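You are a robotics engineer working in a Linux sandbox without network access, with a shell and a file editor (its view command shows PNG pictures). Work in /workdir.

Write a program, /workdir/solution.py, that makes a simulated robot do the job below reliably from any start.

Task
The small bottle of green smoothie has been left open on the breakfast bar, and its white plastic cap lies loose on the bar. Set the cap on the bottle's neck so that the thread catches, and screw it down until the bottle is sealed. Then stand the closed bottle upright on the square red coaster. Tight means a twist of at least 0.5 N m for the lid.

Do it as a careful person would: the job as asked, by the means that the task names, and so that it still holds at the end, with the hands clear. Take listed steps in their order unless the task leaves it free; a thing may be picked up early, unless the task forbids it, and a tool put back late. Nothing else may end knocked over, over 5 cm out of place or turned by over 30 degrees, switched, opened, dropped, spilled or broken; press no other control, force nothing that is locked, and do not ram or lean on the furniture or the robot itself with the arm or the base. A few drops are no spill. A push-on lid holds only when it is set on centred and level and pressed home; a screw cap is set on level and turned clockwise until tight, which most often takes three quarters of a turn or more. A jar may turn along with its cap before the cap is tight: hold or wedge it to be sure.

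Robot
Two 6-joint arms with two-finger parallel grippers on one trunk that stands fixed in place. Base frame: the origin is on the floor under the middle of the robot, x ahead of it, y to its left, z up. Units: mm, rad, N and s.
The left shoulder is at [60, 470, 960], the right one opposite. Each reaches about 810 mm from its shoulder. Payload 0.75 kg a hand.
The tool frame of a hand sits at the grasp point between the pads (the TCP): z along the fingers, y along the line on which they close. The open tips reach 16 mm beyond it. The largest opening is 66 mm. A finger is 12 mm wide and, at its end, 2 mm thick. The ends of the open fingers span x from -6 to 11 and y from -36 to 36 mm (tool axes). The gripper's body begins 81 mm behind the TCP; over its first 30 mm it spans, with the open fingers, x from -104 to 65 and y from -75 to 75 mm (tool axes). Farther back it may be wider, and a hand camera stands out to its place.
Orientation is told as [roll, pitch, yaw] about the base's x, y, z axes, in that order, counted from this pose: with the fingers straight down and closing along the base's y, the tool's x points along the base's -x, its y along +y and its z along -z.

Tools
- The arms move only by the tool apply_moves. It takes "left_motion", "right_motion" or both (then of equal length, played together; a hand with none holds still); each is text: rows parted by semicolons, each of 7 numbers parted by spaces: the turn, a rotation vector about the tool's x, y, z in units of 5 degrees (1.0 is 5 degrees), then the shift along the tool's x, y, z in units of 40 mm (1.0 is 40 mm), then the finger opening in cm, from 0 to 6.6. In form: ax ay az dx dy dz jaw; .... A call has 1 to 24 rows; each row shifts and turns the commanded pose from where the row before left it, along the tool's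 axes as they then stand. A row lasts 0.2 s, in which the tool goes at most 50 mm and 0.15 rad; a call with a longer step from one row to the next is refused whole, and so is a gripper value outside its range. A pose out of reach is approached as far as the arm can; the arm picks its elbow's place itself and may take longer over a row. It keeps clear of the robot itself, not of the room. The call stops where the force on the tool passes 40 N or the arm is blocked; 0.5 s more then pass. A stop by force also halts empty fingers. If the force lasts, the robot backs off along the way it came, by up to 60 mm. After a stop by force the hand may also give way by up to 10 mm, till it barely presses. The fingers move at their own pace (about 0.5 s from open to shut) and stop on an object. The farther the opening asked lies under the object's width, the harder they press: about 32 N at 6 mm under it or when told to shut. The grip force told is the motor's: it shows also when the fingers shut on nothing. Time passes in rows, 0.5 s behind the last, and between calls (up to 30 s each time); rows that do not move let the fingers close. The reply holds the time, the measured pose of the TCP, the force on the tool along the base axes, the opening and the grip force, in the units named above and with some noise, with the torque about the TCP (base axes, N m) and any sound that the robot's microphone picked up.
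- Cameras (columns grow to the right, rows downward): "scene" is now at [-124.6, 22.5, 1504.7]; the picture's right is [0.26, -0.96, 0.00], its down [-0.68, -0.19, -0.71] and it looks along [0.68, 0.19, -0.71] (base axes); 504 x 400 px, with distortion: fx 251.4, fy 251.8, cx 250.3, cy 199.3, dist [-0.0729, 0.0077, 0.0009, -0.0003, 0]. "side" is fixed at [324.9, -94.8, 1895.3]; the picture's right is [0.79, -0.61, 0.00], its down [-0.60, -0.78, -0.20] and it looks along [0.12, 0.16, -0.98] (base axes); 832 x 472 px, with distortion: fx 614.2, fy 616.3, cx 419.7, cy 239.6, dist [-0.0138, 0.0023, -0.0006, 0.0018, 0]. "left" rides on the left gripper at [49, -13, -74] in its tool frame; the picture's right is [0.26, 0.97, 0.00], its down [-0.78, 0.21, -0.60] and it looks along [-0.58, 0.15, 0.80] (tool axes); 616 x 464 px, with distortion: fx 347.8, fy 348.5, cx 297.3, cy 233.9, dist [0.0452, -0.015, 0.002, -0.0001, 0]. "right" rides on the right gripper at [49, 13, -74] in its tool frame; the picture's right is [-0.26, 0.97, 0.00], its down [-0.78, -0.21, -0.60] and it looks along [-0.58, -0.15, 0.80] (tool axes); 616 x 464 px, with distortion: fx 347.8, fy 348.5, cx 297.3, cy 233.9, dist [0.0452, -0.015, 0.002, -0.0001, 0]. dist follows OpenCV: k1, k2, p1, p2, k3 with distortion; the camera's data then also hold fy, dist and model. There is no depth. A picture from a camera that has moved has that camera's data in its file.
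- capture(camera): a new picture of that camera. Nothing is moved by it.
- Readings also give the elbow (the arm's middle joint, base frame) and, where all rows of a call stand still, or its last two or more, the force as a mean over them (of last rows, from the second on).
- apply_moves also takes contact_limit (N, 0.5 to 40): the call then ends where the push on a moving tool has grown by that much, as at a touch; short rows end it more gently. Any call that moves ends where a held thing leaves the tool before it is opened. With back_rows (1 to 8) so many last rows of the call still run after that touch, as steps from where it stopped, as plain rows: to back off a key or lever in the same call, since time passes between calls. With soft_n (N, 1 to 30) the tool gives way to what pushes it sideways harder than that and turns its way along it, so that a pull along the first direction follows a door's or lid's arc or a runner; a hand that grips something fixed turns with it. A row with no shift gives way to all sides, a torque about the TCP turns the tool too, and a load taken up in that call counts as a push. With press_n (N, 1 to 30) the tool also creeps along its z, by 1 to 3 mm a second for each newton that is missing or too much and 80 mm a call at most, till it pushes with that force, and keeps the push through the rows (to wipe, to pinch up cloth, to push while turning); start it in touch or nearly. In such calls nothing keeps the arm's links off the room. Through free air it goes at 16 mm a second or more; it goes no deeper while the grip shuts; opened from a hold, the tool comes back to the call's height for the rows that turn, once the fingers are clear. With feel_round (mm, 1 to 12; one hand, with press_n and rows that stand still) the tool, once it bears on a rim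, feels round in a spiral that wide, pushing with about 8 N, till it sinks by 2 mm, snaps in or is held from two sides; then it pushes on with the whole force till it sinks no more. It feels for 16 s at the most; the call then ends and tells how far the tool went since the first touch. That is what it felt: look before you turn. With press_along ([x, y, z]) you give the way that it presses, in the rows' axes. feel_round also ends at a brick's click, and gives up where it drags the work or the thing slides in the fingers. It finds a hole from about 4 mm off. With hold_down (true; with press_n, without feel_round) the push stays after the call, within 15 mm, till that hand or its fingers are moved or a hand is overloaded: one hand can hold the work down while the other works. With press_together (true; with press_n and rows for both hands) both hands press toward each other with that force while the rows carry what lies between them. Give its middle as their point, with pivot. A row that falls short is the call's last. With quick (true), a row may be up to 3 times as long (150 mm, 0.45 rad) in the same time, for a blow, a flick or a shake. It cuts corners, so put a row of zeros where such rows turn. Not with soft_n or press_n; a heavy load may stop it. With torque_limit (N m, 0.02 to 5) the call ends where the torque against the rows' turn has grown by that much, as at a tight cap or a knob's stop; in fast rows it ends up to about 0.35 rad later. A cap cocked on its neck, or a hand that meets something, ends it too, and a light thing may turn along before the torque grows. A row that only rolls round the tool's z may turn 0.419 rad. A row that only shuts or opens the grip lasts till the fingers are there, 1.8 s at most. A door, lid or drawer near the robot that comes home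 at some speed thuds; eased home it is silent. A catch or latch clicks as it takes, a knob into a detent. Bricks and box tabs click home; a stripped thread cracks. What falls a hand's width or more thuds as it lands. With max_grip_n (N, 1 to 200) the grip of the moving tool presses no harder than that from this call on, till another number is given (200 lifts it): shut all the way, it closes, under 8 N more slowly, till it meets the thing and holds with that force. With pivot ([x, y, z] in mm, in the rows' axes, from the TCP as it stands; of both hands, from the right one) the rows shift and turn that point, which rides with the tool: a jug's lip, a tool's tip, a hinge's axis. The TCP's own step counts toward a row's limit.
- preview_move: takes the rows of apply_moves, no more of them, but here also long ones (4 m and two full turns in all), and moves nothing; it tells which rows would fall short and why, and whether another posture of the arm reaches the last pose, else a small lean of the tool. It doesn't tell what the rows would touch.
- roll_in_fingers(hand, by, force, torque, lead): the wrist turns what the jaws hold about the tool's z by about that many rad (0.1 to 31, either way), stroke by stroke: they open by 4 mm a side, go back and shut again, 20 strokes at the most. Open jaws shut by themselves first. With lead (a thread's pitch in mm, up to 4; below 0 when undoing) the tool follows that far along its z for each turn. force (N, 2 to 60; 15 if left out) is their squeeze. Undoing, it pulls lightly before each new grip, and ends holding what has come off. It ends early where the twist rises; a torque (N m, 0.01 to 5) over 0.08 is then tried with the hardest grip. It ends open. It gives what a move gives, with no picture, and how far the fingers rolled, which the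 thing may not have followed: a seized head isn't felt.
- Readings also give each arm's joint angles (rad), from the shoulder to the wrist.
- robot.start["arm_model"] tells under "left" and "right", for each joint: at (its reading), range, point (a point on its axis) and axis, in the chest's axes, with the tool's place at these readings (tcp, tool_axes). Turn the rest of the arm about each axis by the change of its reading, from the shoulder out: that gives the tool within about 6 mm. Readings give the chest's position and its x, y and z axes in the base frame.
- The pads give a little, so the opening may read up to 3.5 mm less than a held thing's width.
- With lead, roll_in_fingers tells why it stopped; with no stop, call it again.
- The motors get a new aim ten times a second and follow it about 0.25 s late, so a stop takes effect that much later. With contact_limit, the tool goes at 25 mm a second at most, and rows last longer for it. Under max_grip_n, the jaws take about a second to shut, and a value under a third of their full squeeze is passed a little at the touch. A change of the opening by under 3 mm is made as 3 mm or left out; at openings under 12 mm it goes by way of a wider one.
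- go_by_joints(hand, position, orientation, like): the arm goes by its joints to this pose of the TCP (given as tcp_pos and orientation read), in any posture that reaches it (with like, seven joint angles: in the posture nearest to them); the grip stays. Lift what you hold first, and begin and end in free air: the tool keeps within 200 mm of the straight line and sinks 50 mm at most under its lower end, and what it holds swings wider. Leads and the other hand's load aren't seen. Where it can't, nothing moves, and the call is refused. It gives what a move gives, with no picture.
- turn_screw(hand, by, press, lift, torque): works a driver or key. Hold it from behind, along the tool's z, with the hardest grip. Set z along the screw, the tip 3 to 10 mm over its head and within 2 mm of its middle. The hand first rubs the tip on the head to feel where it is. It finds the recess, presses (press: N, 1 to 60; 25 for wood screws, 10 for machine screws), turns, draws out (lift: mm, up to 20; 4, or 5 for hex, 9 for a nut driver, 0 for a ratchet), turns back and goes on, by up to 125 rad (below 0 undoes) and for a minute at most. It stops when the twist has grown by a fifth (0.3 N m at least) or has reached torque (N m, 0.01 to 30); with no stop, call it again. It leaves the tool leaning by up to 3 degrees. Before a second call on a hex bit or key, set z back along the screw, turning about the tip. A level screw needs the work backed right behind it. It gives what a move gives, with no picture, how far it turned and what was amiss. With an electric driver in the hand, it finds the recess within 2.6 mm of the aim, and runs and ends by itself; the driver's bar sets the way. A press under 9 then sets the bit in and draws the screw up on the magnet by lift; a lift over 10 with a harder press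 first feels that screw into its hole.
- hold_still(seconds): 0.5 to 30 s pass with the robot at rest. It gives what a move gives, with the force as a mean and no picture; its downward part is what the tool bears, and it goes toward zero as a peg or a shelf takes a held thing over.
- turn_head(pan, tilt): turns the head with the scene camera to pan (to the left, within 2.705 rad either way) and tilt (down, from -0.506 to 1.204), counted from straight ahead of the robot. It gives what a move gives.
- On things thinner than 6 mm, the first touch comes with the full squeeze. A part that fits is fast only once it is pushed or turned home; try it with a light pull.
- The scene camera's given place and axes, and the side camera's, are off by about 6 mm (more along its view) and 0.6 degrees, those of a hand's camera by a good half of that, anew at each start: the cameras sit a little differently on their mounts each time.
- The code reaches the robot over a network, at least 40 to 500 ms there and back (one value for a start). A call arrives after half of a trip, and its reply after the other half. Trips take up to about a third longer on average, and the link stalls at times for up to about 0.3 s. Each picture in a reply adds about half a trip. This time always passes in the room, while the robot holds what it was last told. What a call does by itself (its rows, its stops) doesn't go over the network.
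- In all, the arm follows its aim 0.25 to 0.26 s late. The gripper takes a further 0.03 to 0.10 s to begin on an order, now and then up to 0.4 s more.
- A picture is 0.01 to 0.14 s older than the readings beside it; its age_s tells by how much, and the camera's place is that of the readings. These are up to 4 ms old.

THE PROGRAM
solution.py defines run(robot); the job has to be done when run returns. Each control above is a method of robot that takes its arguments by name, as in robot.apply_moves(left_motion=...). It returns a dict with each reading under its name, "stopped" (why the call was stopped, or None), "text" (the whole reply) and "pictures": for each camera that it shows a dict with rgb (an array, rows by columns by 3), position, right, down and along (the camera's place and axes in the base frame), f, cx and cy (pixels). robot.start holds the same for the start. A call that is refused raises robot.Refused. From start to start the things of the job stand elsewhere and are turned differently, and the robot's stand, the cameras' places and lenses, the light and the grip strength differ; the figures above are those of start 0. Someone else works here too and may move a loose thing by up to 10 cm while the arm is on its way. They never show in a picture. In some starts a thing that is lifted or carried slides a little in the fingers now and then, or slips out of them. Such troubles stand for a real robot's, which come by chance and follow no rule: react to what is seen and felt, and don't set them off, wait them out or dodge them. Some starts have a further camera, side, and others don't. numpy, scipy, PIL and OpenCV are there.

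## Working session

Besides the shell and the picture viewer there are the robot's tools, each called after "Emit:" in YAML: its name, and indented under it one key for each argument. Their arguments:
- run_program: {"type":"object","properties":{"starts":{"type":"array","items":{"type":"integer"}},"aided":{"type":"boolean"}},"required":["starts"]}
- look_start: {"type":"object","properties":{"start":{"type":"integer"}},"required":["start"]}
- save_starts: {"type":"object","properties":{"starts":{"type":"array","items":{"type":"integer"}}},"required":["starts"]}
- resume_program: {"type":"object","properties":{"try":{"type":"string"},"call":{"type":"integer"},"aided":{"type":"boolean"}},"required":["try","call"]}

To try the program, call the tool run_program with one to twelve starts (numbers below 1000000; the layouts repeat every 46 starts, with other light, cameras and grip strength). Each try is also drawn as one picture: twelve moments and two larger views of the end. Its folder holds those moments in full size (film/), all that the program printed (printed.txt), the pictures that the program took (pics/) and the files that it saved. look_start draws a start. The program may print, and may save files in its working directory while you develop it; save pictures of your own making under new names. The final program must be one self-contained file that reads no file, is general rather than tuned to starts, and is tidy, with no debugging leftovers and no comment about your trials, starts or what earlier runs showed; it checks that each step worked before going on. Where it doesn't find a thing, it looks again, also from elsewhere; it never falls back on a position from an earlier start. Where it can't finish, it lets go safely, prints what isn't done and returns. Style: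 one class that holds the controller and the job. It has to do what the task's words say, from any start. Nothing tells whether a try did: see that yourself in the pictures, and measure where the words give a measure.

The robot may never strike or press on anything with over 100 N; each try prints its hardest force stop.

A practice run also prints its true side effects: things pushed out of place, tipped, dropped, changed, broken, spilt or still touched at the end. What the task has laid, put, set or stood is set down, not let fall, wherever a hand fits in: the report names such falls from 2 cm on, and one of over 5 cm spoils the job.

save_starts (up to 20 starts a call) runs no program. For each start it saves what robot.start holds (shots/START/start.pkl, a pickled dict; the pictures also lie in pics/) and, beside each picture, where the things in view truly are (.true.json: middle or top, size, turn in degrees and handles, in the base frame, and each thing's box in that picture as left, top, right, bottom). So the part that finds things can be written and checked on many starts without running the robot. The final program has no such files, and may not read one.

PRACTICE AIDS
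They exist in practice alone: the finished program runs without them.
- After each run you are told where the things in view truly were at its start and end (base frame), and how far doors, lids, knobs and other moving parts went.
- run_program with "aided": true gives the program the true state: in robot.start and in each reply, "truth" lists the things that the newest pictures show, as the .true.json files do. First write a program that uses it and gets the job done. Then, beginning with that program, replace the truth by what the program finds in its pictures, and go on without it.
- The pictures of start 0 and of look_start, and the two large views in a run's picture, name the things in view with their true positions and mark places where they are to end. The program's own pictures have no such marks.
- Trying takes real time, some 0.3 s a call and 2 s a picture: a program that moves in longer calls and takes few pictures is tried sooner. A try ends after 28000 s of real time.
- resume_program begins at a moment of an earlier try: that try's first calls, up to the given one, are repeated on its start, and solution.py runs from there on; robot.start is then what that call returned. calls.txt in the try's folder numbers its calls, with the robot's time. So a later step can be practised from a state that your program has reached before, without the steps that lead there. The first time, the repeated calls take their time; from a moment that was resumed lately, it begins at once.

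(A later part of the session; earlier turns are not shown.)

```bash
cd /workdir && cat src/00_head.py src/10_arm.py src/20_calib.py
```

```text
"""Screws the cap onto the smoothie bottle and stands the bottle on the coaster.

The hands calibrate themselves on the pattern of the bar's top. The bottle is brought to a
spot that both hands reach well and the cap is set on. One hand then holds the bottle from
the side while the other turns the cap tight from above.

Lengths are in mm and angles in rad. A frame is a pair of a place and axes; most functions
take many frames at once, too. The fingers point along the heading, lean is 0 with the
fingers straight down, and roll turns the hand about them.
"""
from collections import namedtuple
from types import SimpleNamespace

import cv2
import numpy as np
from scipy import ndimage
from scipy.optimize import least_squares
from scipy.sparse.csgraph import dijkstra
from scipy.spatial.distance import cdist
from scipy.spatial.transform import Rotation

HANDS = ("left", "right")
OTHER = {"left": "right", "right": "left"}
UP = np.array([0.0, 0.0, 1.0])
FINGERS_DOWN = np.diag([-1.0, 1.0, -1.0])
OPEN = 6.6
CAMERA_PLACE = np.array([49.0, 0.0, -74.0])

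# How far each joint trails its command, and how far it hangs below it.
FRICTION = np.radians([0.13, 0.95, 0.42, 0.05, 0.17, 0.15])
SAG = np.radians([0.0, -0.9, -0.1, 0.0, 0.0, 0.0])

# Balls that cover a finger and the rest of a hand, as (x, y, z, radius) in the tool's axes.
FINGER_BALLS = np.array([(2, 2, 8, 9), (2, 5, -8, 12), (0, 8, -28, 16), (0, 16, -60, 25)], float)
HAND_BALLS = np.array([(0, -48, -96, 30), (0, 0, -96, 32), (0, 48, -96, 30), (44, 0, -86, 22),
                       (-48, 0, -104, 22), (-84, 0, -100, 26), (0, 0, -140, 36), (0, 0, -180, 36)], float)
ARM_RADIUS = 32.0

# Sizes of the things; the seat is the height of the cap's rim when it sits loose on the neck.
CAP_HEIGHT, CAP_RADIUS = 15.0, 20.5
BOTTLE_HEIGHT, BOTTLE_RADIUS = 148.0, 28.0
COASTER_HEIGHT, COASTER_SIDE = 6.0, 90.0
CAP_SEAT = 139.5
BOTTLE_SHAPE = [(0.0, 31.0), (90.0, 31.0), (156.0, 23.0)]
BAR_HEIGHT, SLAB = 915.0, 30.0
BAR_MIDDLE = np.array([480.0, 0.0])
BULK = {"cap": (CAP_RADIUS, CAP_HEIGHT), "bottle": (BOTTLE_RADIUS, CAP_SEAT + CAP_HEIGHT)}

# How the bottle is held from the side, and where the fingers pinch the cap (tool axes).
SIDE_LEAN, SIDE_HEIGHT, LIFT = np.radians(78), 68.0, 18.0
PINCH = np.array([1.0, 0.0, 10.0])
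LOAD_BALLS = {None: np.zeros((0, 4)), "cap": np.array([[*PINCH, 22.0]]),
              "bottle": np.array([(-rise * np.sin(SIDE_LEAN), 0, -rise * np.cos(SIDE_LEAN), BOTTLE_RADIUS)
                                  for rise in (-75, -30, 15, 60)])}
HEADINGS = np.radians(np.arange(-180, 180, 7.5))
STROKE = np.radians(90)
STRIDE = 2.2
MOST_LEAN = np.radians(26)
TIGHT, TIGHT_ENOUGH = 0.76, 0.65
ROUNDS = 12

# The map of the bar: its cells and the height up to which things may stand on it.
CELL = 2.5
GRID = np.stack(np.meshgrid(np.arange(100, 1100, CELL), np.arange(-750, 650, CELL), indexing="ij"), -1)
TALLEST = 300.0
VOXEL = 10.0
RIM_POINTS = 120


def turn(vectors):
    vectors = np.asarray(vectors, float)
    return Rotation.from_rotvec(vectors.reshape(-1, 3)).as_matrix().reshape(*vectors.shape, 3)


def turn_of(matrices):
    return Rotation.from_matrix(matrices.reshape(-1, 3, 3)).as_rotvec().reshape(matrices.shape[:-1])


def length(vectors):
    return np.linalg.norm(vectors, axis=-1)


def unit(vectors):
    return vectors / np.maximum(length(vectors), 1e-9)[..., None]


def dot(a, b):
    return np.sum(a * b, axis=-1)


def least(values, axis=0):
    """Nearly the minimum, but the other small values still count."""
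    return -3 * np.logaddexp.reduce(np.asarray(values) / -3, axis=axis)


def at(spots, heights):
    """Points above spots of the floor plan."""
    spots = np.asarray(spots, float)
    return np.stack(np.broadcast_arrays(spots[..., 0], spots[..., 1], heights), -1)


def axes_of(heading, lean, roll=0.0):
    angles = np.stack(np.broadcast_arrays(heading, -lean, -roll), -1)
    matrices = Rotation.from_euler("ZYZ", angles.reshape(-1, 3)).as_matrix()
    return matrices.reshape(*angles.shape, 3) @ FINGERS_DOWN


def between(start, end, shares):
    """Frames on the straight way from one frame to another."""
    spin = turn_of(np.swapaxes(start[1], -1, -2) @ end[1])
    shares = np.asarray(shares)[:, None]
    return (start[0][..., None, :] + (end[0] - start[0])[..., None, :] * shares,
            start[1][..., None, :, :] @ turn(spin[..., None, :] * shares))


def steps(start, end, shift=25.0, spin=0.1):
    """The frames after `start` up to `end`, in steps of no more than this shift and spin."""
    count = int(max(length(end[0] - start[0]) / shift, length(turn_of(start[1].T @ end[1])) / spin)) + 1
    return list(zip(*between(start, end, np.arange(1, count + 1) / count)))


def on_map(cells, spots):
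    """The values of a map at these spots."""
    index = np.clip(np.round((spots[..., :2] - GRID[0, 0]) / CELL).astype(int), 0, np.array(cells.shape) - 1)
    return cells[index[..., 0], index[..., 1]]


def disc(radius):
    return cv2.getStructuringElement(cv2.MORPH_ELLIPSE, (2 * round(radius / CELL) + 1,) * 2)


def project(view, points):
    """The pixels at which a view shows these points."""
    local = (np.asarray(points, float) - view.place) @ view.axes
    depth = np.maximum(local[..., 2], 1e-3)
    x, y = local[..., 0] / depth, local[..., 1] / depth
    r2 = np.minimum(x * x + y * y, 2.5)
    k1, k2, p1, p2, k3 = view.dist
    gain = 1 + r2 * (k1 + r2 * (k2 + r2 * k3))
    u = x * gain + 2 * p1 * x * y + p2 * (r2 + 2 * x * x)
    v = y * gain + p1 * (r2 + 2 * y * y) + 2 * p2 * x * y
    return np.stack([u * view.lens[0, 0] + view.lens[0, 2], v * view.lens[1, 1] + view.lens[1, 2]], -1)


def rays(view, pixels):
    """The directions of these pixels in the camera's own axes."""
    flat = cv2.undistortPoints(np.asarray(pixels, float).reshape(-1, 1, 2), view.lens, view.dist)
    return np.c_[flat.reshape(-1, 2), np.ones(len(flat))]


def sample(image, pixels):
    pixels = np.clip(pixels, -9, 9999).astype(np.float32)
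    return cv2.remap(np.asarray(image, np.float32), pixels[..., 0], pixels[..., 1], cv2.INTER_LINEAR)


def silhouette(view, points):
    """The pixels that a convex body covers."""
    mask = np.zeros(view.rgb.shape[:2], np.uint8)
    pixels = np.clip(np.round(project(view, points)), -3000, 3000)
    return cv2.fillConvexPoly(mask, cv2.convexHull(pixels.astype(np.int32)), 1) > 0


def solid(shape, foot=0.0, axis=UP):
    """Points on a solid of revolution, given by pairs of height and radius, that stands on `foot`."""
    side = unit(np.cross([0.0, 1.0, 0.0], axis))
    angles = np.linspace(0, 2 * np.pi, 72, endpoint=False)[:, None]
    circle = np.cos(angles) * side + np.sin(angles) * np.cross(axis, side)
    return np.concatenate([foot + height * axis + radius * circle for height, radius in shape])


def square(height, half, corner):
    """Points on the rim of a level square with round corners."""
    angles = (np.arange(32) + 0.5) * np.pi / 16
    ways = np.c_[np.cos(angles), np.sin(angles)]
    return at((half - corner) * np.sign(ways) + corner * ways, height)


# What shows of each thing: parts with a colour and an outline, of which some share has to lie within
# some mm of a rim at which the colour drops. Seen from above, the colour fills a band between two radii
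# (evenly, by a weight) and is gone at a third, with at least some contrast.
Part = namedtuple("Part", "colour outline share within radii evenness contrast drop", defaults=[0.08])
CAP_SHAPE = [(CAP_HEIGHT, 19.3), (13.7, 20.2), (0.0, 20.2)]
CAP = Part("white", solid(CAP_SHAPE), 0.45, 0.9, (0, 15, 24), 3.0, 0.4, 0.25)
CAP_UNDER_HAND = [CAP._replace(outline=solid(shape), share=0.36, within=0.6, drop=0.08)
                  for shape in (CAP_SHAPE[:1], CAP_SHAPE)]
CAP_IN_HAND = [CAP._replace(outline=solid(shape), within=0.5, drop=0.08)
               for shape in ([(0, 18.9)], [(0, 18.9), (-1.3, 19.75), (-15.3, 19.75)])]
CAP_ON_NECK = Part("white", solid([(CAP_SEAT + CAP_HEIGHT - 1, 19.5)]), 0.6, 0.9, (0, 15, 23), 3.0, 0.15)
JUICE = Part("lime", solid([(84, 27.0), (92, 26.0), (102, 23.2), (110, 20.2), (117, 17.5)]),
             0.6, 2.2, (0, 20, 34), 0.0, 0.3)
RING = Part("white", solid([(130.5, 20.0), (134.5, 20.0)]), 0.5, 0.9, (17, 21, 25), 0.3, 0.07)
COASTER = Part("red", np.concatenate([square(height, COASTER_SIDE / 2, 10.0) for height in (3.0, COASTER_HEIGHT)]),
               0.45, 2.0, (30, 42, 64), 0.5, 0.5)
LOOKS = {"cap": [CAP], "open bottle": [JUICE, RING], "capped bottle": [JUICE, CAP_ON_NECK], "coaster": [COASTER]}


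class CapJob:
    def __init__(self, robot):
        self.robot = robot
        self.state = robot.start
        self.random = np.random.default_rng(0)
        self.shoulder, self.links = {}, {}
        for hand in HANDS:
            model = robot.start["arm_model"][hand]
            points = np.array([model["point"][1], model["point"][3], model["point"][5], model["tcp"]])
            self.shoulder[hand] = points[0] + robot.start["chest position"]
            self.links[hand] = length(np.diff(points, axis=0))
        self.command = {hand: self.reading(hand) for hand in HANDS}
        self.jaw = {hand: OPEN for hand in HANDS}
        self.sag = {hand: SAG.copy() for hand in HANDS}
        self.sense = {hand: np.zeros(6) for hand in HANDS}
        self.flaws = {hand: np.zeros(15) for hand in HANDS}
        self.bar = BAR_HEIGHT
        self.views, self.pairs = [], []
        self.scene_shift = np.zeros(3)
        self.spots = {}
        self.load = {hand: None for hand in HANDS}
        self.exits = {hand: None for hand in HANDS}
        self.holder, self.hold_height = None, SIDE_HEIGHT
        self.held_cap = None
        self.lifted = self.capped = self.sealed = False
        self.scene = self.clearance = self.bare = None

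    # ---------------------------------------------------------------- the arms' geometry

    def reading(self, hand):
        angles = self.state[hand + "_orientation"]
        return (np.array(self.state[hand + "_tcp_pos"], float),
                Rotation.from_euler("xyz", angles).as_matrix() @ FINGERS_DOWN)

    def posture(self, hand, place, axes):
        """The elbow-up posture that reaches a frame. Slack is what the arm lacks of being straight."""
        upper, fore, palm = self.links[hand]
        shoulder = self.shoulder[hand]
        fingers = axes[..., 2]
        wrist = place - palm * fingers
        span = length(wrist - shoulder)[..., None]
        along = unit(wrist - shoulder)
        hinge = unit(np.cross(UP, along))
        foot = np.minimum((span ** 2 + upper ** 2 - fore ** 2) / (2 * span), upper - 0.1)
        elbow = shoulder + foot * along + np.sqrt(upper ** 2 - foot ** 2) * np.cross(along, hinge)
        forearm = unit(wrist - elbow)
        knuckle = unit(np.cross(forearm, fingers))
        return SimpleNamespace(
            elbow=elbow, wrist=wrist, hinge=hinge, forearm=forearm, knuckle=knuckle,
            slack=upper + fore - span[..., 0],
            twist=np.arctan2(dot(np.cross(hinge, knuckle), forearm), dot(hinge, knuckle)),
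            bend=np.arccos(np.clip(dot(forearm, fingers), -1, 1)),
            roll=np.arctan2(dot(np.cross(knuckle, axes[..., 1]), fingers), dot(knuckle, axes[..., 1])))

    def bearing(self, hand, spots):
        """The heading from a shoulder to these spots."""
        way = np.asarray(spots)[..., :2] - self.shoulder[hand][:2]
        return np.arctan2(way[..., 1], way[..., 0])

    def joint_lines(self, hand, place, axes):
        """Each joint's axis and a point on it, from the shoulder out."""
        arm = self.posture(hand, place, axes)
        shoulder = self.shoulder[hand]
        return (np.array([UP, arm.hinge, arm.hinge, arm.forearm, arm.knuckle, axes[:, 2]]),
                np.array([shoulder, shoulder, arm.elbow, arm.wrist, arm.wrist, arm.wrist]))

    def joint_step(self, hand, start, end):
        """The joints' turns that take the tool from a frame to another near it."""
        ways, points = self.joint_lines(hand, *start)
        jacobian = np.c_[np.cross(ways, start[0] - points), ways].T
        return np.linalg.solve(jacobian, np.r_[end[0] - start[0], turn_of(end[1] @ start[1].T)])

    @staticmethod
    def displacement(turns, lines):
        """The spin and shift that the hand gets from these turns of the joints."""
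        spin, shift = np.eye(3), np.zeros(3)
        for step, point in zip(turn(lines[0] * turns[:, None]), lines[1]):
            shift += spin @ (point - step @ point)
            spin = spin @ step
        return spin, shift

    def distortion(self, flaws, lines):
        """The spin and shift that take a hand from where it is read to where it is."""
        spin, shift = self.displacement(flaws[:6], lines)
        return spin, shift + flaws[6:9]

    def tool(self, hand):
        """The true frame of a hand's tool."""
        place, axes = self.reading(hand)
        spin, shift = self.distortion(self.flaws[hand], self.joint_lines(hand, place, axes))
        return spin @ place + shift, spin @ axes

    def as_read(self, hand, place, axes):
        """What the readings tell when the tool truly has this frame."""
        read = place, axes
        for _ in range(6):
            spin, shift = self.distortion(self.flaws[hand], self.joint_lines(hand, *read))
            read = spin.T @ (place - shift), spin.T @ axes
        return read

    # ---------------------------------------------------------------- moving

    def play(self, hand, frames, still=2, **options):
        """Commands a series of frames as they are. A stop is a setback."""
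        rows = []
        place, axes = self.command[hand]
        for frame in frames:
            for next_place, next_axes in steps((place, axes), frame, 45.0, 0.14):
                rows.append([*turn_of(axes.T @ next_axes) / np.radians(5), *axes.T @ (next_place - place) / 40])
                place, axes = next_place, next_axes
        rows += [[0.0] * 6] * still
        for first in range(0, len(rows), 24):
            text = ";".join(" ".join(f"{value:.5f}" for value in [*row, self.jaw[hand]])
                            for row in rows[first:first + 24])
            self.state = self.robot.apply_moves(**{hand + "_motion": text}, **options)
            if self.state["stopped"]:
                self.command[hand] = self.reading(hand)
                raise RuntimeError(f"the {hand} hand was stopped: {self.state['stopped']}")
        self.command[hand] = place, axes

    def move(self, hand, frames, shift=25.0, yielding=False):
        """Takes the tool through true frames, with each joint's command led past its friction.

        What the tool then lacks is made up for in later moves; with `yielding`, its height isn't.
        """
        way = [self.tool(hand)]
        for frame in frames:
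            way += steps(way[-1], frame, shift, shift / 250)
        before, led = self.reading(hand), []
        for frame in way[1:]:
            goal = self.as_read(hand, *frame)
            step = self.joint_step(hand, before, goal)
            self.sense[hand] = np.where(np.abs(step) > 0.001, np.sign(step), self.sense[hand])
            spin, offset = self.displacement(self.sag[hand] + FRICTION * self.sense[hand],
                                             self.joint_lines(hand, *goal))
            led.append((spin @ goal[0] + offset, spin @ goal[1]))
            before = goal
        self.play(hand, led)
        if yielding:
            before = at(before[0], self.reading(hand)[0][2]), before[1]
        lag = self.joint_step(hand, self.reading(hand), before)
        self.sag[hand] = np.clip(self.sag[hand] + 0.7 * lag, SAG - 0.04, SAG + 0.04)
        if length(self.reading(hand)[0] - before[0]) > 35:
            raise RuntimeError(f"the {hand} hand fell short")

    def settle(self, hand, frame, within=1.5, tries=6):
        """Brings the tool to a frame within so many mm. Tells whether it got there."""
        for _ in range(tries):
            self.move(hand, [frame], 10.0)
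            place, axes = self.tool(hand)
            if length(frame[0] - place) < within and length(turn_of(frame[1] @ axes.T)) < 0.008 * within:
                return True
        return False

    def creep(self, hand, frame, stride=12.0, within=1.5):
        """Goes straight to a frame, in strides that each correct the one before."""
        for stop in steps(self.tool(hand), frame, stride, 0.15)[:-1]:
            self.move(hand, [stop], 10.0)
        return self.settle(hand, frame, within)

    def descend(self, hand, frame):
        """Lowers a load till it rests, which should be at a frame. Returns its rise over that."""
        place, axes = frame
        for rise in np.arange(self.tool(hand)[0][2] - place[2] - STRIDE, -16, -STRIDE):
            self.move(hand, [(place + rise * UP, axes)], 10.0, yielding=True)
            self.say("down %.1f" % rise, self.tool(hand)[0] - place - rise * UP, self.state[hand + "_contact_force"], self.seen())  # DEBUG
            if self.tool(hand)[0][2] - place[2] - rise > (6.0 if rise > -1 else 4.0):
                break
        rise = self.tool(hand)[0][2] - place[2]
        self.move(hand, [self.tool(hand)], yielding=True)
        return rise

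    def grip(self, hand, opening, **options):
        """Sets the fingers and tells how wide they then are."""
        self.jaw[hand] = opening
        self.play(hand, [], still=4, **options)
        return self.state[hand + "_opening"]

    # ---------------------------------------------------------------- pictures and calibration

    def look(self, camera, learn=True):
        """Takes a picture. A hand's picture also refines the calibration."""
        view = self.make_view(camera, self.robot.capture(camera=camera)["pictures"][camera])
        if learn and camera in HANDS:
            self.learn_from(view)
        return view

    def make_view(self, camera, picture):
        axes = np.array([picture["right"], picture["down"], picture["along"]], float).T
        view = SimpleNamespace(
            camera=camera, rgb=np.asarray(picture["rgb"], np.float32),
            place=np.array(picture["position"], float), axes=Rotation.from_matrix(axes).as_matrix(),
            lens=np.array([[picture["f"], 0, picture["cx"]],
                           [0, picture.get("fy", picture["f"]), picture["cy"]], [0, 0, 1]], float),
            dist=np.array(picture.get("dist", np.zeros(5)), float),
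            hidden=np.zeros(picture["rgb"].shape[:2], bool))
        if camera in HANDS:
            view.read, view.tool = (view.place, view.axes), self.reading(camera)
            view.lines = self.joint_lines(camera, *view.tool)
            view.place, view.axes = self.camera_pose(view, self.flaws[camera])
            view.hidden |= self.finger_mask(view)
        else:
            view.place += self.scene_shift
        for hand in HANDS:
            if hand != camera:
                view.hidden |= self.arm_mask(view, hand)
        return view

    def finger_mask(self, view):
        """Where a hand's own fingers may be in its picture."""
        place, axes = self.tool(view.camera)
        half = self.state[view.camera + "_opening"] / 2
        corners = np.array([(x, half + y, z)
                            for z, xs, ys in ((19, (-9, 12), (-4, 7)), (-35, (-20, 24), (-5, 27)),
                                              (-60, (-25, 30), (-5, 27)))
                            for x in xs for y in ys])
        return silhouette(view, place + corners @ axes.T) | silhouette(view, place + (corners * [1, -1, 1]) @ axes.T)

    def arm_mask(self, view, hand):
        """Where an arm may be in another camera's picture."""
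        mask = np.zeros(view.rgb.shape[:2], bool)
        for centre, radius in zip(*self.balls(hand, *self.tool(hand))):
            way = unit(centre - view.place)
            if way @ view.axes[:, 2] > 0.45:
                mask |= silhouette(view, solid([(0.0, radius + 12)], centre, way))
        return mask

    def camera_pose(self, view, flaws):
        spin, shift = self.distortion(flaws, view.lines)
        place, axes = view.read
        return spin @ (place + axes @ flaws[9:12]) + shift, spin @ axes @ turn(flaws[12:15])

    def stone(self, view):
        """The cells of the map at which a picture shows the bar's dark, mottled stone."""
        points = at(GRID, self.bar)
        pixels = project(view, points)
        seen = (sample(~view.hidden, pixels) > 0.99) & (unit(view.place - points)[..., 2] > 0.33)
        flat = sample(cv2.GaussianBlur(view.rgb, (0, 0), 0.5), pixels)
        shade = np.log(flat[..., 0] + 10)
        across, along = np.gradient(cv2.GaussianBlur(shade, (0, 0), 0.8) - cv2.GaussianBlur(shade, (0, 0), 2.5))
        a, b, c = (cv2.GaussianBlur(part, (0, 0), 1.5) for part in (across ** 2, across * along, along ** 2))
        grain = np.sqrt(np.maximum((a + c) / 2 - np.hypot((a - c) / 2, b), 0))
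        mottled = seen & (cv2.medianBlur(np.clip(1e4 * grain, 0, 255).astype(np.uint8), 9) > 60)
        colour = cv2.GaussianBlur(flat, (0, 0), 1.5) + 10
        dark = mottled & (colour.max(axis=2) < 150)
        if dark.sum() < 500:
            return np.zeros(dark.shape, np.uint8)
        tones = np.log(colour / np.median(colour[dark], axis=0))
        mask = mottled & (tones.max(axis=2) < 0.52) & (np.ptp(tones, axis=2) < 0.24)
        return cv2.morphologyEx(cv2.morphologyEx(mask.astype(np.uint8), cv2.MORPH_CLOSE, disc(5)),
                                cv2.MORPH_OPEN, disc(12))

    def stone_marks(self, view):
        """Distinct spots of the bar's pattern, found in the picture as seen from straight above."""
        corner = view.place[:2] + 200 * unit(view.axes[:2, 2]) - 300
        points = at(corner + np.stack(np.meshgrid(np.arange(600), np.arange(600)), -1), self.bar)
        shade = cv2.GaussianBlur(np.log(sample(view.rgb[..., 0], project(view, points)) + 8), (0, 0), 1.0)
        shade -= cv2.GaussianBlur(shade, (0, 0), 10)
        shade /= np.sqrt(cv2.GaussianBlur(shade * shade, (0, 0), 12) + 0.004)
        spots, looks = cv2.SIFT_create(1500, contrastThreshold=0.03).detectAndCompute(
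            np.clip(128 + 55 * shade, 0, 255).astype(np.uint8),
            on_map(cv2.erode(self.stone(view), disc(5)), points))
        if len(spots) < 20:
            return None
        places = at(corner + [spot.pt for spot in spots], self.bar)
        offsets = view.place - places
        blur = np.hypot(0.2, 0.3 * dot(offsets, offsets) / (view.lens[0, 0] * offsets[:, 2]))
        return SimpleNamespace(places=places, rays=rays(view, project(view, places)), looks=looks, blur=blur)

    def learn_from(self, view):
        """Pairs the view's marks with those of earlier views and fits the arms' flaws anew."""
        view.marks = marks = self.stone_marks(view)
        if marks is None:
            return
        middle = marks.places.mean(axis=0)
        nearest = np.argsort([length(other.marks.places.mean(axis=0) - middle) for other in self.views])
        known = len(self.pairs)
        for hand in HANDS:
            for index in [index for index in nearest if self.views[index].camera == hand][:4]:
                other = self.views[index].marks
                mine, theirs = self.match(marks, other).T
                if len(mine):
                    self.pairs.append(np.c_[np.full(len(mine), len(self.views)), np.full(len(mine), index),
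                                            marks.rays[mine], other.rays[theirs],
                                            np.hypot(marks.blur[mine], other.blur[theirs])])
        self.views.append(view)
        if len(self.pairs) > known:
            self.fit_flaws()

    def match(self, marks, other):
        """Index pairs of marks that show the same spot of the bar."""
        matches = np.array([(best.queryIdx, best.trainIdx)
                            for best, second in cv2.BFMatcher().knnMatch(marks.looks, other.looks, k=2)
                            if best.distance < 0.8 * second.distance], int).reshape(-1, 2)
        matches = matches[length(marks.places[matches[:, 0]] - other.places[matches[:, 1]]) < 120]
        if len(matches) >= 15:
            _, agree = cv2.findHomography(marks.places[matches[:, 0], :2], other.places[matches[:, 1], :2],
                                          cv2.RANSAC, 1.5)
            if agree is not None and agree.sum() >= 15:
                return self.random.permutation(matches[agree.ravel() > 0])[:40]
        return matches[:0]

    def fit_flaws(self):
        """Fits joint offsets, the arms' and cameras' mounts and the bar's height to all paired marks."""
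        pairs = np.concatenate(self.pairs)
        spread = np.r_[np.tile([0.02, 0.01, 0.01, 0.05, 0.05, 0.05, 3, 3, 3, 3, 3, 5, 0.006, 0.006, 0.006], 2), 10]
        centre = np.r_[np.zeros(30), BAR_HEIGHT]

        def unpack(scaled):
            values = centre + scaled * spread
            return {"left": values[:15], "right": values[15:30]}, values[30]

        def misfit(scaled):
            flaws, bar = unpack(scaled)
            poses = [self.camera_pose(view, flaws[view.camera]) for view in self.views]
            places, axes = np.array([pose[0] for pose in poses]), np.array([pose[1] for pose in poses])
            spots = []
            for index, ways in ((pairs[:, 0].astype(int), pairs[:, 2:5]), (pairs[:, 1].astype(int), pairs[:, 5:8])):
                ways = np.einsum("nij,nj->ni", axes[index], ways)
                spots.append(places[index, :2] + ways[:, :2] * ((bar - places[index, 2]) / ways[:, 2])[:, None])
            gaps = (spots[0] - spots[1]) / pairs[:, 8:]
            gaps /= (1 + dot(gaps, gaps) / 4)[:, None] ** 0.25
            return np.r_[0.3 * gaps.ravel(), scaled]

        guess = (np.r_[self.flaws["left"], self.flaws["right"], self.bar] - centre) / spread
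        self.flaws, self.bar = unpack(least_squares(misfit, guess, method="lm", ftol=1e-4, max_nfev=600).x)
        for view in self.views:
            view.place, view.axes = self.camera_pose(view, self.flaws[view.camera])
```

```bash
cd /workdir && cat src/50_job.py
```

```text
    # ---------------------------------------------------------------- looking round

    def make_way(self):
        """Draws the hands back from the bar and aside, and turns the head to the bar."""
        for hand in HANDS:
            place, axes = self.tool(hand)
            rest = self.rest(hand)
            self.move(hand, [(np.r_[rest[0][0], place[1:]], axes), rest], 30.0)
        self.state = self.robot.turn_head(pan=0.0, tilt=0.75)

    def park(self, hand):
        if length(self.tool(hand)[0] - self.rest(hand)[0]) > 40:
            self.travel(hand, self.rest(hand))

    def missing(self):
        """The things that should be in sight and aren't found yet."""
        names = ["bottle", "coaster"] + ["cap"] * (not self.capped and "cap" not in self.load.values())
        return [name for name in names if name not in self.spots]

    def survey(self):
        """Finds the things anew, with the head and, if need be, with the hands."""
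        for hand in HANDS:
            self.park(hand)
        self.scene = self.look("scene")
        former, self.spots = self.spots, {}
        self.note_missing(self.scene)
        self.map_bar()
        if not self.views:
            self.calibrate()
            self.survey()
        elif self.missing():
            self.search(former)

    def note_missing(self, view):
        """Notes what is missing, and then the bottle anew, as it may stand on the coaster."""
        for name in ("bottle", "coaster", "cap"):
            if name in self.missing():
                self.note(view, name)
        if "bottle" in self.spots:
            self.note(view, "bottle")

    def search(self, former):
        """Looks for what is missing with the hands: at its former spot, behind the bottle and all over the bar."""
        targets = [former[name] for name in self.missing() if name in former]
        if "bottle" in self.spots:
            targets.append(self.spots["bottle"] + 110 * unit(self.spots["bottle"] - self.scene.place[:2]))
        targets += list(BAR_MIDDLE + [(0, 0), (-60, 170), (-60, -170), (140, 90), (140, -90), (-140, 0)])
        for target in targets:
            for hand in sorted(HANDS, key=lambda hand: length(target - self.shoulder[hand][:2])):
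                self.travel(hand, self.vantage(hand, at(target, self.bar + 20)))
                self.note_missing(self.look(hand))
                self.park(hand)
                if not self.missing():
                    self.map_bar()
                    return
        raise RuntimeError(f"the {self.missing()[0]} isn't found")

    def calibrate(self):
        """Lets each hand look at the bar in several postures, and moves the head's view into their frame."""
        middle = np.mean([*self.spots.values(), BAR_MIDDLE], axis=0)
        for hand in HANDS:
            side = np.sign(self.shoulder[hand][1])
            near = (middle + 3 * np.array([330, 130 * side])) / 4
            for target, *wishes in ((near, 0.0, 0, 0), (middle, 0.1, 0, 0), (middle, 0.2, 0, 0.6),
                                    (middle, 0.2, 0, -0.6), (middle, 0.7, 0.5 * side, 0)):
                self.travel(hand, self.vantage(hand, at(target, self.bar), None, *wishes))
                self.look(hand)
            self.park(hand)
        shifts = [spot - self.spots[name] for view in self.views for name in self.spots.keys() & LOOKS.keys()
                  for spot in [self.find(view, name, self.bar, self.spots[name])]
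                  if spot is not None and length(spot - self.spots[name]) < 35]
        if shifts:
            self.scene_shift += at(np.median(shifts, axis=0), 0.0)

    def locate(self, hand, name):
        """Finds a thing closely with a hand's camera. It is a setback if it has been moved."""
        known = self.spots[name]
        target = at(known, self.foot(name) + (120 if name == "bottle" else 20))
        self.park(OTHER[hand])
        for swing in (0.0, 0.5, -0.5):
            self.travel(hand, self.vantage(hand, target, name, swing=swing))
            if self.note(self.look(hand), name):
                if length(self.spots[name] - known) > 30:
                    raise RuntimeError(f"the {name} has been moved")
                return
        raise RuntimeError(f"the {name} isn't seen at its place")

    # ---------------------------------------------------------------- handling the bottle

    def take_bottle(self, hand, heading):
        """Closes a hand on the standing bottle from the side."""
        self.locate(hand, "bottle")
        spot, foot = self.spots["bottle"], self.foot("bottle")
        self.travel(hand, self.side_frame(spot, foot, heading, 80))
        self.exits[hand] = self.side_frame(spot, foot, heading, 80)
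        for back in (80, 50):
            self.creep(hand, self.side_frame(spot, foot, heading, back))
            view = self.look(hand, learn=False)
            seen, quality = self.fit_standing(view, [JUICE], foot, spot, 10.0)
            self.say("side", seen - self.spots["bottle"], quality)  # DEBUG
            if quality < 1 or length(seen - spot) > 20:
                raise RuntimeError("the bottle isn't in front of the fingers")
            # From the side, only the direction to the bottle is seen well.
            spot = view.place[:2] + unit(seen - view.place[:2]) * length(spot - view.place[:2])
        self.creep(hand, self.side_frame(spot, foot, heading))
        self.load[hand], self.holder = "bottle", hand
        self.grip(hand, 0.0, max_grip_n=200)
        self.hold_height = self.tool(hand)[0][2] - foot
        self.check_grip(hand)

    def holds(self, hand):
        """Whether a hand's opening is that of its load."""
        return -6 < self.state[hand + "_opening"] - 2 * BULK[self.load[hand]][0] < 2

    def check_grip(self, hand):
        if not self.holds(hand):
            raise RuntimeError(f"the {self.load[hand]} isn't between the fingers")

    def release_bottle(self):
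        """Lowers the bottle where it is, lets go of it and draws the hand back."""
        hand = self.holder
        place, axes = self.tool(hand)
        self.spots["bottle"] = place[:2]
        heading = np.arctan2(axes[1, 2], axes[0, 2])
        if self.lifted:
            self.descend(hand, (at(place[:2], self.foot("bottle") + self.hold_height), axes_of(heading, SIDE_LEAN)))
        self.lifted = False
        self.exits[hand] = self.side_frame(place[:2], self.tool(hand)[0][2] - SIDE_HEIGHT, heading, 80)
        self.release(hand)

    def release(self, hand):
        """Opens a hand and draws it back."""
        self.grip(hand, OPEN)
        self.load[hand] = None
        self.holder = None if self.holder == hand else self.holder
        self.withdraw(hand)

    def withdraw(self, hand):
        """Takes a hand back out the way it came."""
        if self.exits[hand] is not None:
            self.creep(hand, self.exits[hand], 15.0, 5.0)
            self.exits[hand] = None

    def check_slide(self, hand, label, hold_height):
        """Notes how far the bottle has slid down since its label was seen. A long slide is a setback."""
        self.check_grip(hand)
        likeness = cv2.matchTemplate(self.label(hand), label[48:-8, 10:-10], cv2.TM_CCOEFF_NORMED).max(axis=1)
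        slide = (48 - np.argmax(likeness)) / 2
        self.say("slide", slide, float(likeness.max()), self.seen())  # DEBUG
        if likeness.max() > 0.45:
            self.hold_height = hold_height + slide
        if likeness.max() < 0.45 or slide > 8:
            raise RuntimeError("the bottle slides in the fingers")

    def move_bottle(self, spot, plan):
        """Carries the bottle to a spot, low over the bar and with a look after each stride, and stands it there."""
        self.say("carry", spot, plan)  # DEBUG
        hand = plan.hand
        self.take_bottle(hand, plan.take)
        label, hold_height = self.label(hand), self.hold_height

        def stride_to(place, axes):
            self.move(hand, [(at(place[:2], self.bar + self.hold_height + LIFT), axes)], 10.0)
            self.check_slide(hand, label, hold_height)

        self.lifted = True
        for _ in range(2):
            stride_to(*self.tool(hand))
        goal = self.side_frame(spot, self.bar + LIFT + self.hold_height - SIDE_HEIGHT, plan.put)
        for corner in self.way(hand, goal):
            for stop in steps(self.tool(hand), corner, 20.0, 0.15):
                stride_to(*stop)
        stride_to(*goal)
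        self.release_bottle()

    # ---------------------------------------------------------------- handling the cap

    def come_over_cap(self, hand, spot, foot, heading, lean, rise):
        """Brings the open fingers to the cap's sides from above, with a last look on the way. Returns its spot."""
        self.exits[hand] = self.cap_frame(spot, foot + rise, heading, lean)
        self.settle(hand, self.exits[hand], 3.0)
        view = self.masked(self.look(hand), False)
        ahead = unit(spot - view.place[:2])
        seen, quality = max((self.fit_standing(view, CAP_UNDER_HAND, foot, spot + step * ahead, 6.0)
                             for step in (0, -5, 5)), key=lambda fit: fit[1])
        self.say("over cap", seen - spot, float(quality))  # DEBUG
        if quality < 1 or length(seen - spot) > 15:
            raise RuntimeError("the cap isn't under the fingers")
        self.creep(hand, self.cap_frame(seen, foot, heading, lean), within=1.2)
        return seen

    def take_cap(self, hand, heading, lean):
        """Lifts the cap off the bar and notes how it lies in the fingers."""
        self.locate(hand, "cap")
        self.travel(hand, self.cap_frame(self.spots["cap"], self.bar + 40, heading, lean))
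        top = at(self.come_over_cap(hand, self.spots["cap"], self.bar, heading, lean, 40), self.bar + CAP_HEIGHT)
        self.grip(hand, 0.0, max_grip_n=15)
        self.grip(hand, 0.0, max_grip_n=200)
        place, axes = self.tool(hand)
        self.load[hand] = "cap"
        self.held_cap = SimpleNamespace(top=(top - place) @ axes * [1, 0, 1], axis=UP @ axes, lean=lean)
        self.check_grip(hand)
        del self.spots["cap"]
        self.withdraw(hand)
        self.check_grip(hand)

    def cap_holding(self, spot, foot, heading):
        """The frame that holds the cap level, with its rim at a height over a spot."""
        axes = axes_of(heading, self.held_cap.lean)
        axes = turn(np.cross(axes @ self.held_cap.axis, UP)) @ axes
        return at(spot, foot + CAP_HEIGHT) - axes @ self.held_cap.top, axes

    def lay_cap_down(self, hand):
        """Lays the held cap on a free spot of the bar, where it can be taken with a nearly upright hand."""
        spots = self.free_spots("cap")
        headings = self.bearing(hand, spots)
        frames = self.cap_holding(spots, self.bar, headings), self.cap_frame(spots, self.bar, headings, 0.3)
        rooms = least([*(self.room(hand, frame, "cap") for frame in frames), on_map(self.bare, spots) - 40, 0 * headings + 15])
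        best = np.argmax(rooms - 0.03 * length(spots - self.tool(hand)[0][:2]))
        self.say("lay cap", spots[best], rooms[best])  # DEBUG
        self.travel(hand, self.cap_holding(spots[best], self.bar + 40, headings[best]))
        self.exits[hand] = self.tool(hand)
        self.creep(hand, self.cap_holding(spots[best], self.bar + 12, headings[best]), within=3.0)
        self.descend(hand, self.cap_holding(spots[best], self.bar, headings[best]))
        self.spots["cap"] = spots[best]
        self.release(hand)

    def aim_at_neck(self, hand):
        """Looks at the held cap and at the neck under it, and notes where both are."""
        self.check_grip(hand)
        view = self.look(hand)
        place, axes = self.tool(hand)
        top, axis = place + axes @ self.held_cap.top, axes @ self.held_cap.axis
        top, tilted, _ = self.fit_cap(view, top, axis, (4, 4, 4, 0.15), axes[:, 1])
        self.say("tilt", np.degrees(np.cross(axis, tilted) @ axes[:, 1]), _)  # DEBUG
        if length(tilted - axis) > 0.045:
            axis = tilted
        top, _, share = self.fit_cap(view, top, axis, (4, 4, 4, 0.001))
        self.say("in hand", self.held_cap.top, (top - place) @ axes, share)  # DEBUG
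        if share < 0.45:
            raise RuntimeError("the cap doesn't lie well in the fingers")
        self.held_cap.top, self.held_cap.axis = (top - place) @ axes, axis @ axes
        view.hidden |= silhouette(view, solid([(1, CAP_RADIUS + 1), (-CAP_HEIGHT - 1, CAP_RADIUS + 1)], top, axis))
        spot, share = self.fit_neck(view, self.spots["bottle"])
        self.say("neck", spot - self.spots["bottle"], self.shares, "off", top - CAP_HEIGHT / 2 * axis - at(spot, self.bar + 147), self.seen())  # DEBUG
        if share < 0.5:
            raise RuntimeError("the neck isn't under the cap")
        self.spots["bottle"] = spot

    def set_cap(self):
        """Sets the cap on the bottle's neck, level and centred. Where it meets the lip, it aims anew."""
        plan = self.best_plan(self.cap_plan, self.spots["bottle"])
        self.say("cap", plan)  # DEBUG
        hand, seat = plan.hand, self.foot("bottle") + CAP_SEAT
        lip = BOTTLE_HEIGHT - CAP_SEAT

        def over_neck(rise, aside=0.0):
            return self.cap_holding(self.spots["bottle"] + aside, seat + rise, plan.put)

        self.locate(hand, "bottle")
        self.take_cap(hand, plan.take, plan.lean)
        self.travel(hand, over_neck(40))
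        self.exits[hand] = over_neck(40)
        for attempt in range(14):
            for rise in (32, 22)[attempt > 0:]:
                self.settle(hand, over_neck(rise))
                self.aim_at_neck(hand)
            aside = 0.8 * np.sqrt(max(attempt - 3, 0)) * np.array([np.cos(2.4 * attempt), np.sin(2.4 * attempt)])
            self.settle(hand, over_neck(19, aside), 1.0)
            if self.descend(hand, over_neck(0, aside)) < lip / 2:
                break
            self.move(hand, [over_neck(lip + 6, aside)], 10.0, yielding=True)
        else:
            raise RuntimeError("the cap doesn't go onto the neck")
        self.check_grip(hand)
        self.release(hand)
        self.capped = True
        self.locate(hand, "bottle")
        if not self.capped:
            raise RuntimeError("the cap doesn't sit on the neck")

    def twist(self, hand):
        """One clockwise stroke on the cap. Returns the highest torque that it met."""
        self.grip(hand, 0.0, max_grip_n=200)
        turned, torque, highest = 0.0, 0.0, 0.0
        while turned < STROKE and torque < TIGHT:
            step = 0.15 if torque < 0.2 else 0.06
            place, axes = self.command[hand]
            self.play(hand, [(place, axes @ turn(step * UP))])
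            turned += step
            torque = self.state[hand + "_moment"][2]
            highest = max(highest, torque)
            self.say("twist %.0f" % np.degrees(turned), torque, self.state[hand + "_opening"], self.state[hand + "_contact_force"])  # DEBUG
        return highest

    def tighten(self):
        """One hand holds the bottle while the other screws the cap down."""
        plan = self.best_plan(self.turn_plan, self.spots["bottle"])
        self.say("turn", plan)  # DEBUG
        hand = plan.hand
        self.take_bottle(OTHER[hand], plan.hold)
        spot, foot = self.spots["bottle"], self.foot("bottle") + CAP_SEAT - 1
        self.travel(hand, self.cap_frame(spot, foot + 24, plan.start, 0.0))
        for stroke in range(9):
            spot = self.come_over_cap(hand, spot, foot, plan.start, 0.0, 0 if stroke else 24)
            self.exits[hand] = self.cap_frame(spot, foot + 24, plan.start, 0.0)
            self.sealed = self.twist(hand) > TIGHT_ENOUGH
            self.grip(hand, OPEN)
            if self.sealed:
                break
        self.exits[hand] = self.tool(hand)[0] + 24 * UP, self.tool(hand)[1]
        self.withdraw(hand)
        self.release_bottle()
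        if not self.sealed:
            raise RuntimeError("the cap doesn't get tight")

    # ---------------------------------------------------------------- the job

    def serve(self):
        """Stands the bottle on the coaster and looks whether it is there."""
        plan = self.best_plan(self.carry_plan, self.spots["coaster"])
        self.locate(plan.hand, "coaster")
        self.move_bottle(self.spots["coaster"], self.best_plan(self.carry_plan, self.spots["coaster"]))
        self.survey()

    def served(self):
        return self.sealed and length(self.spots["bottle"] - self.spots["coaster"]) < 15

    def step(self):
        """Does the next part of the job."""
        for hand in HANDS:
            if self.load[hand] == "cap":
                self.lay_cap_down(hand)
        if self.sealed:
            self.serve()
            return
        if not self.capped and self.best_plan(self.cap_plan, None).lean > MOST_LEAN:
            plan = self.best_plan(self.cap_plan, None)
            self.say("fetch", plan)  # DEBUG
            self.take_cap(plan.hand, plan.take, plan.lean)
            return
        spot = self.work_spot()
        if spot is not None:
            self.move_bottle(spot, self.best_plan(self.carry_plan, spot))
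        elif self.capped:
            self.tighten()
        else:
            self.set_cap()

    def let_go(self):
        """Draws the hands back from the things. Only a cap that is carried safely stays in its hand."""
        for hand in sorted(HANDS, key=lambda hand: hand == self.holder):
            if hand == self.holder:
                self.release_bottle()
            elif self.load[hand] == "cap" and self.holds(hand):
                self.withdraw(hand)
            elif self.exits[hand] is not None or self.jaw[hand] < OPEN:
                self.release(hand)

    def work(self):
        """Does the job part by part. After a setback it lets go, finds the things anew and goes on."""
        for _ in range(ROUNDS):
            try:
                if self.scene is None:
                    self.make_way()
                self.let_go()
                self.survey()
                for _ in range(8):
                    if self.served():
                        print("The bottle is sealed and stands on the coaster.")
                        return
                    self.step()
            except (RuntimeError, self.robot.Refused) as setback:
                print(f"Setback: {setback}.")
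                self.say("SETBACK", setback)  # DEBUG
        self.give_up()

    def give_up(self):
        """Sets down what is held, takes the hands away and tells what isn't done."""
        parts = ["the cap isn't on the neck"] * (not self.capped) + ["the cap isn't tight"] * (not self.sealed)
        print("Not done:", ", ".join([*parts, "the closed bottle doesn't stand on the coaster"]) + ".")
        try:
            self.let_go()
            for hand in HANDS:
                if self.load[hand] == "cap":
                    self.lay_cap_down(hand)
                self.park(hand)
        except (RuntimeError, self.robot.Refused) as setback:
            print(f"The hands aren't clear: {setback}.")
```

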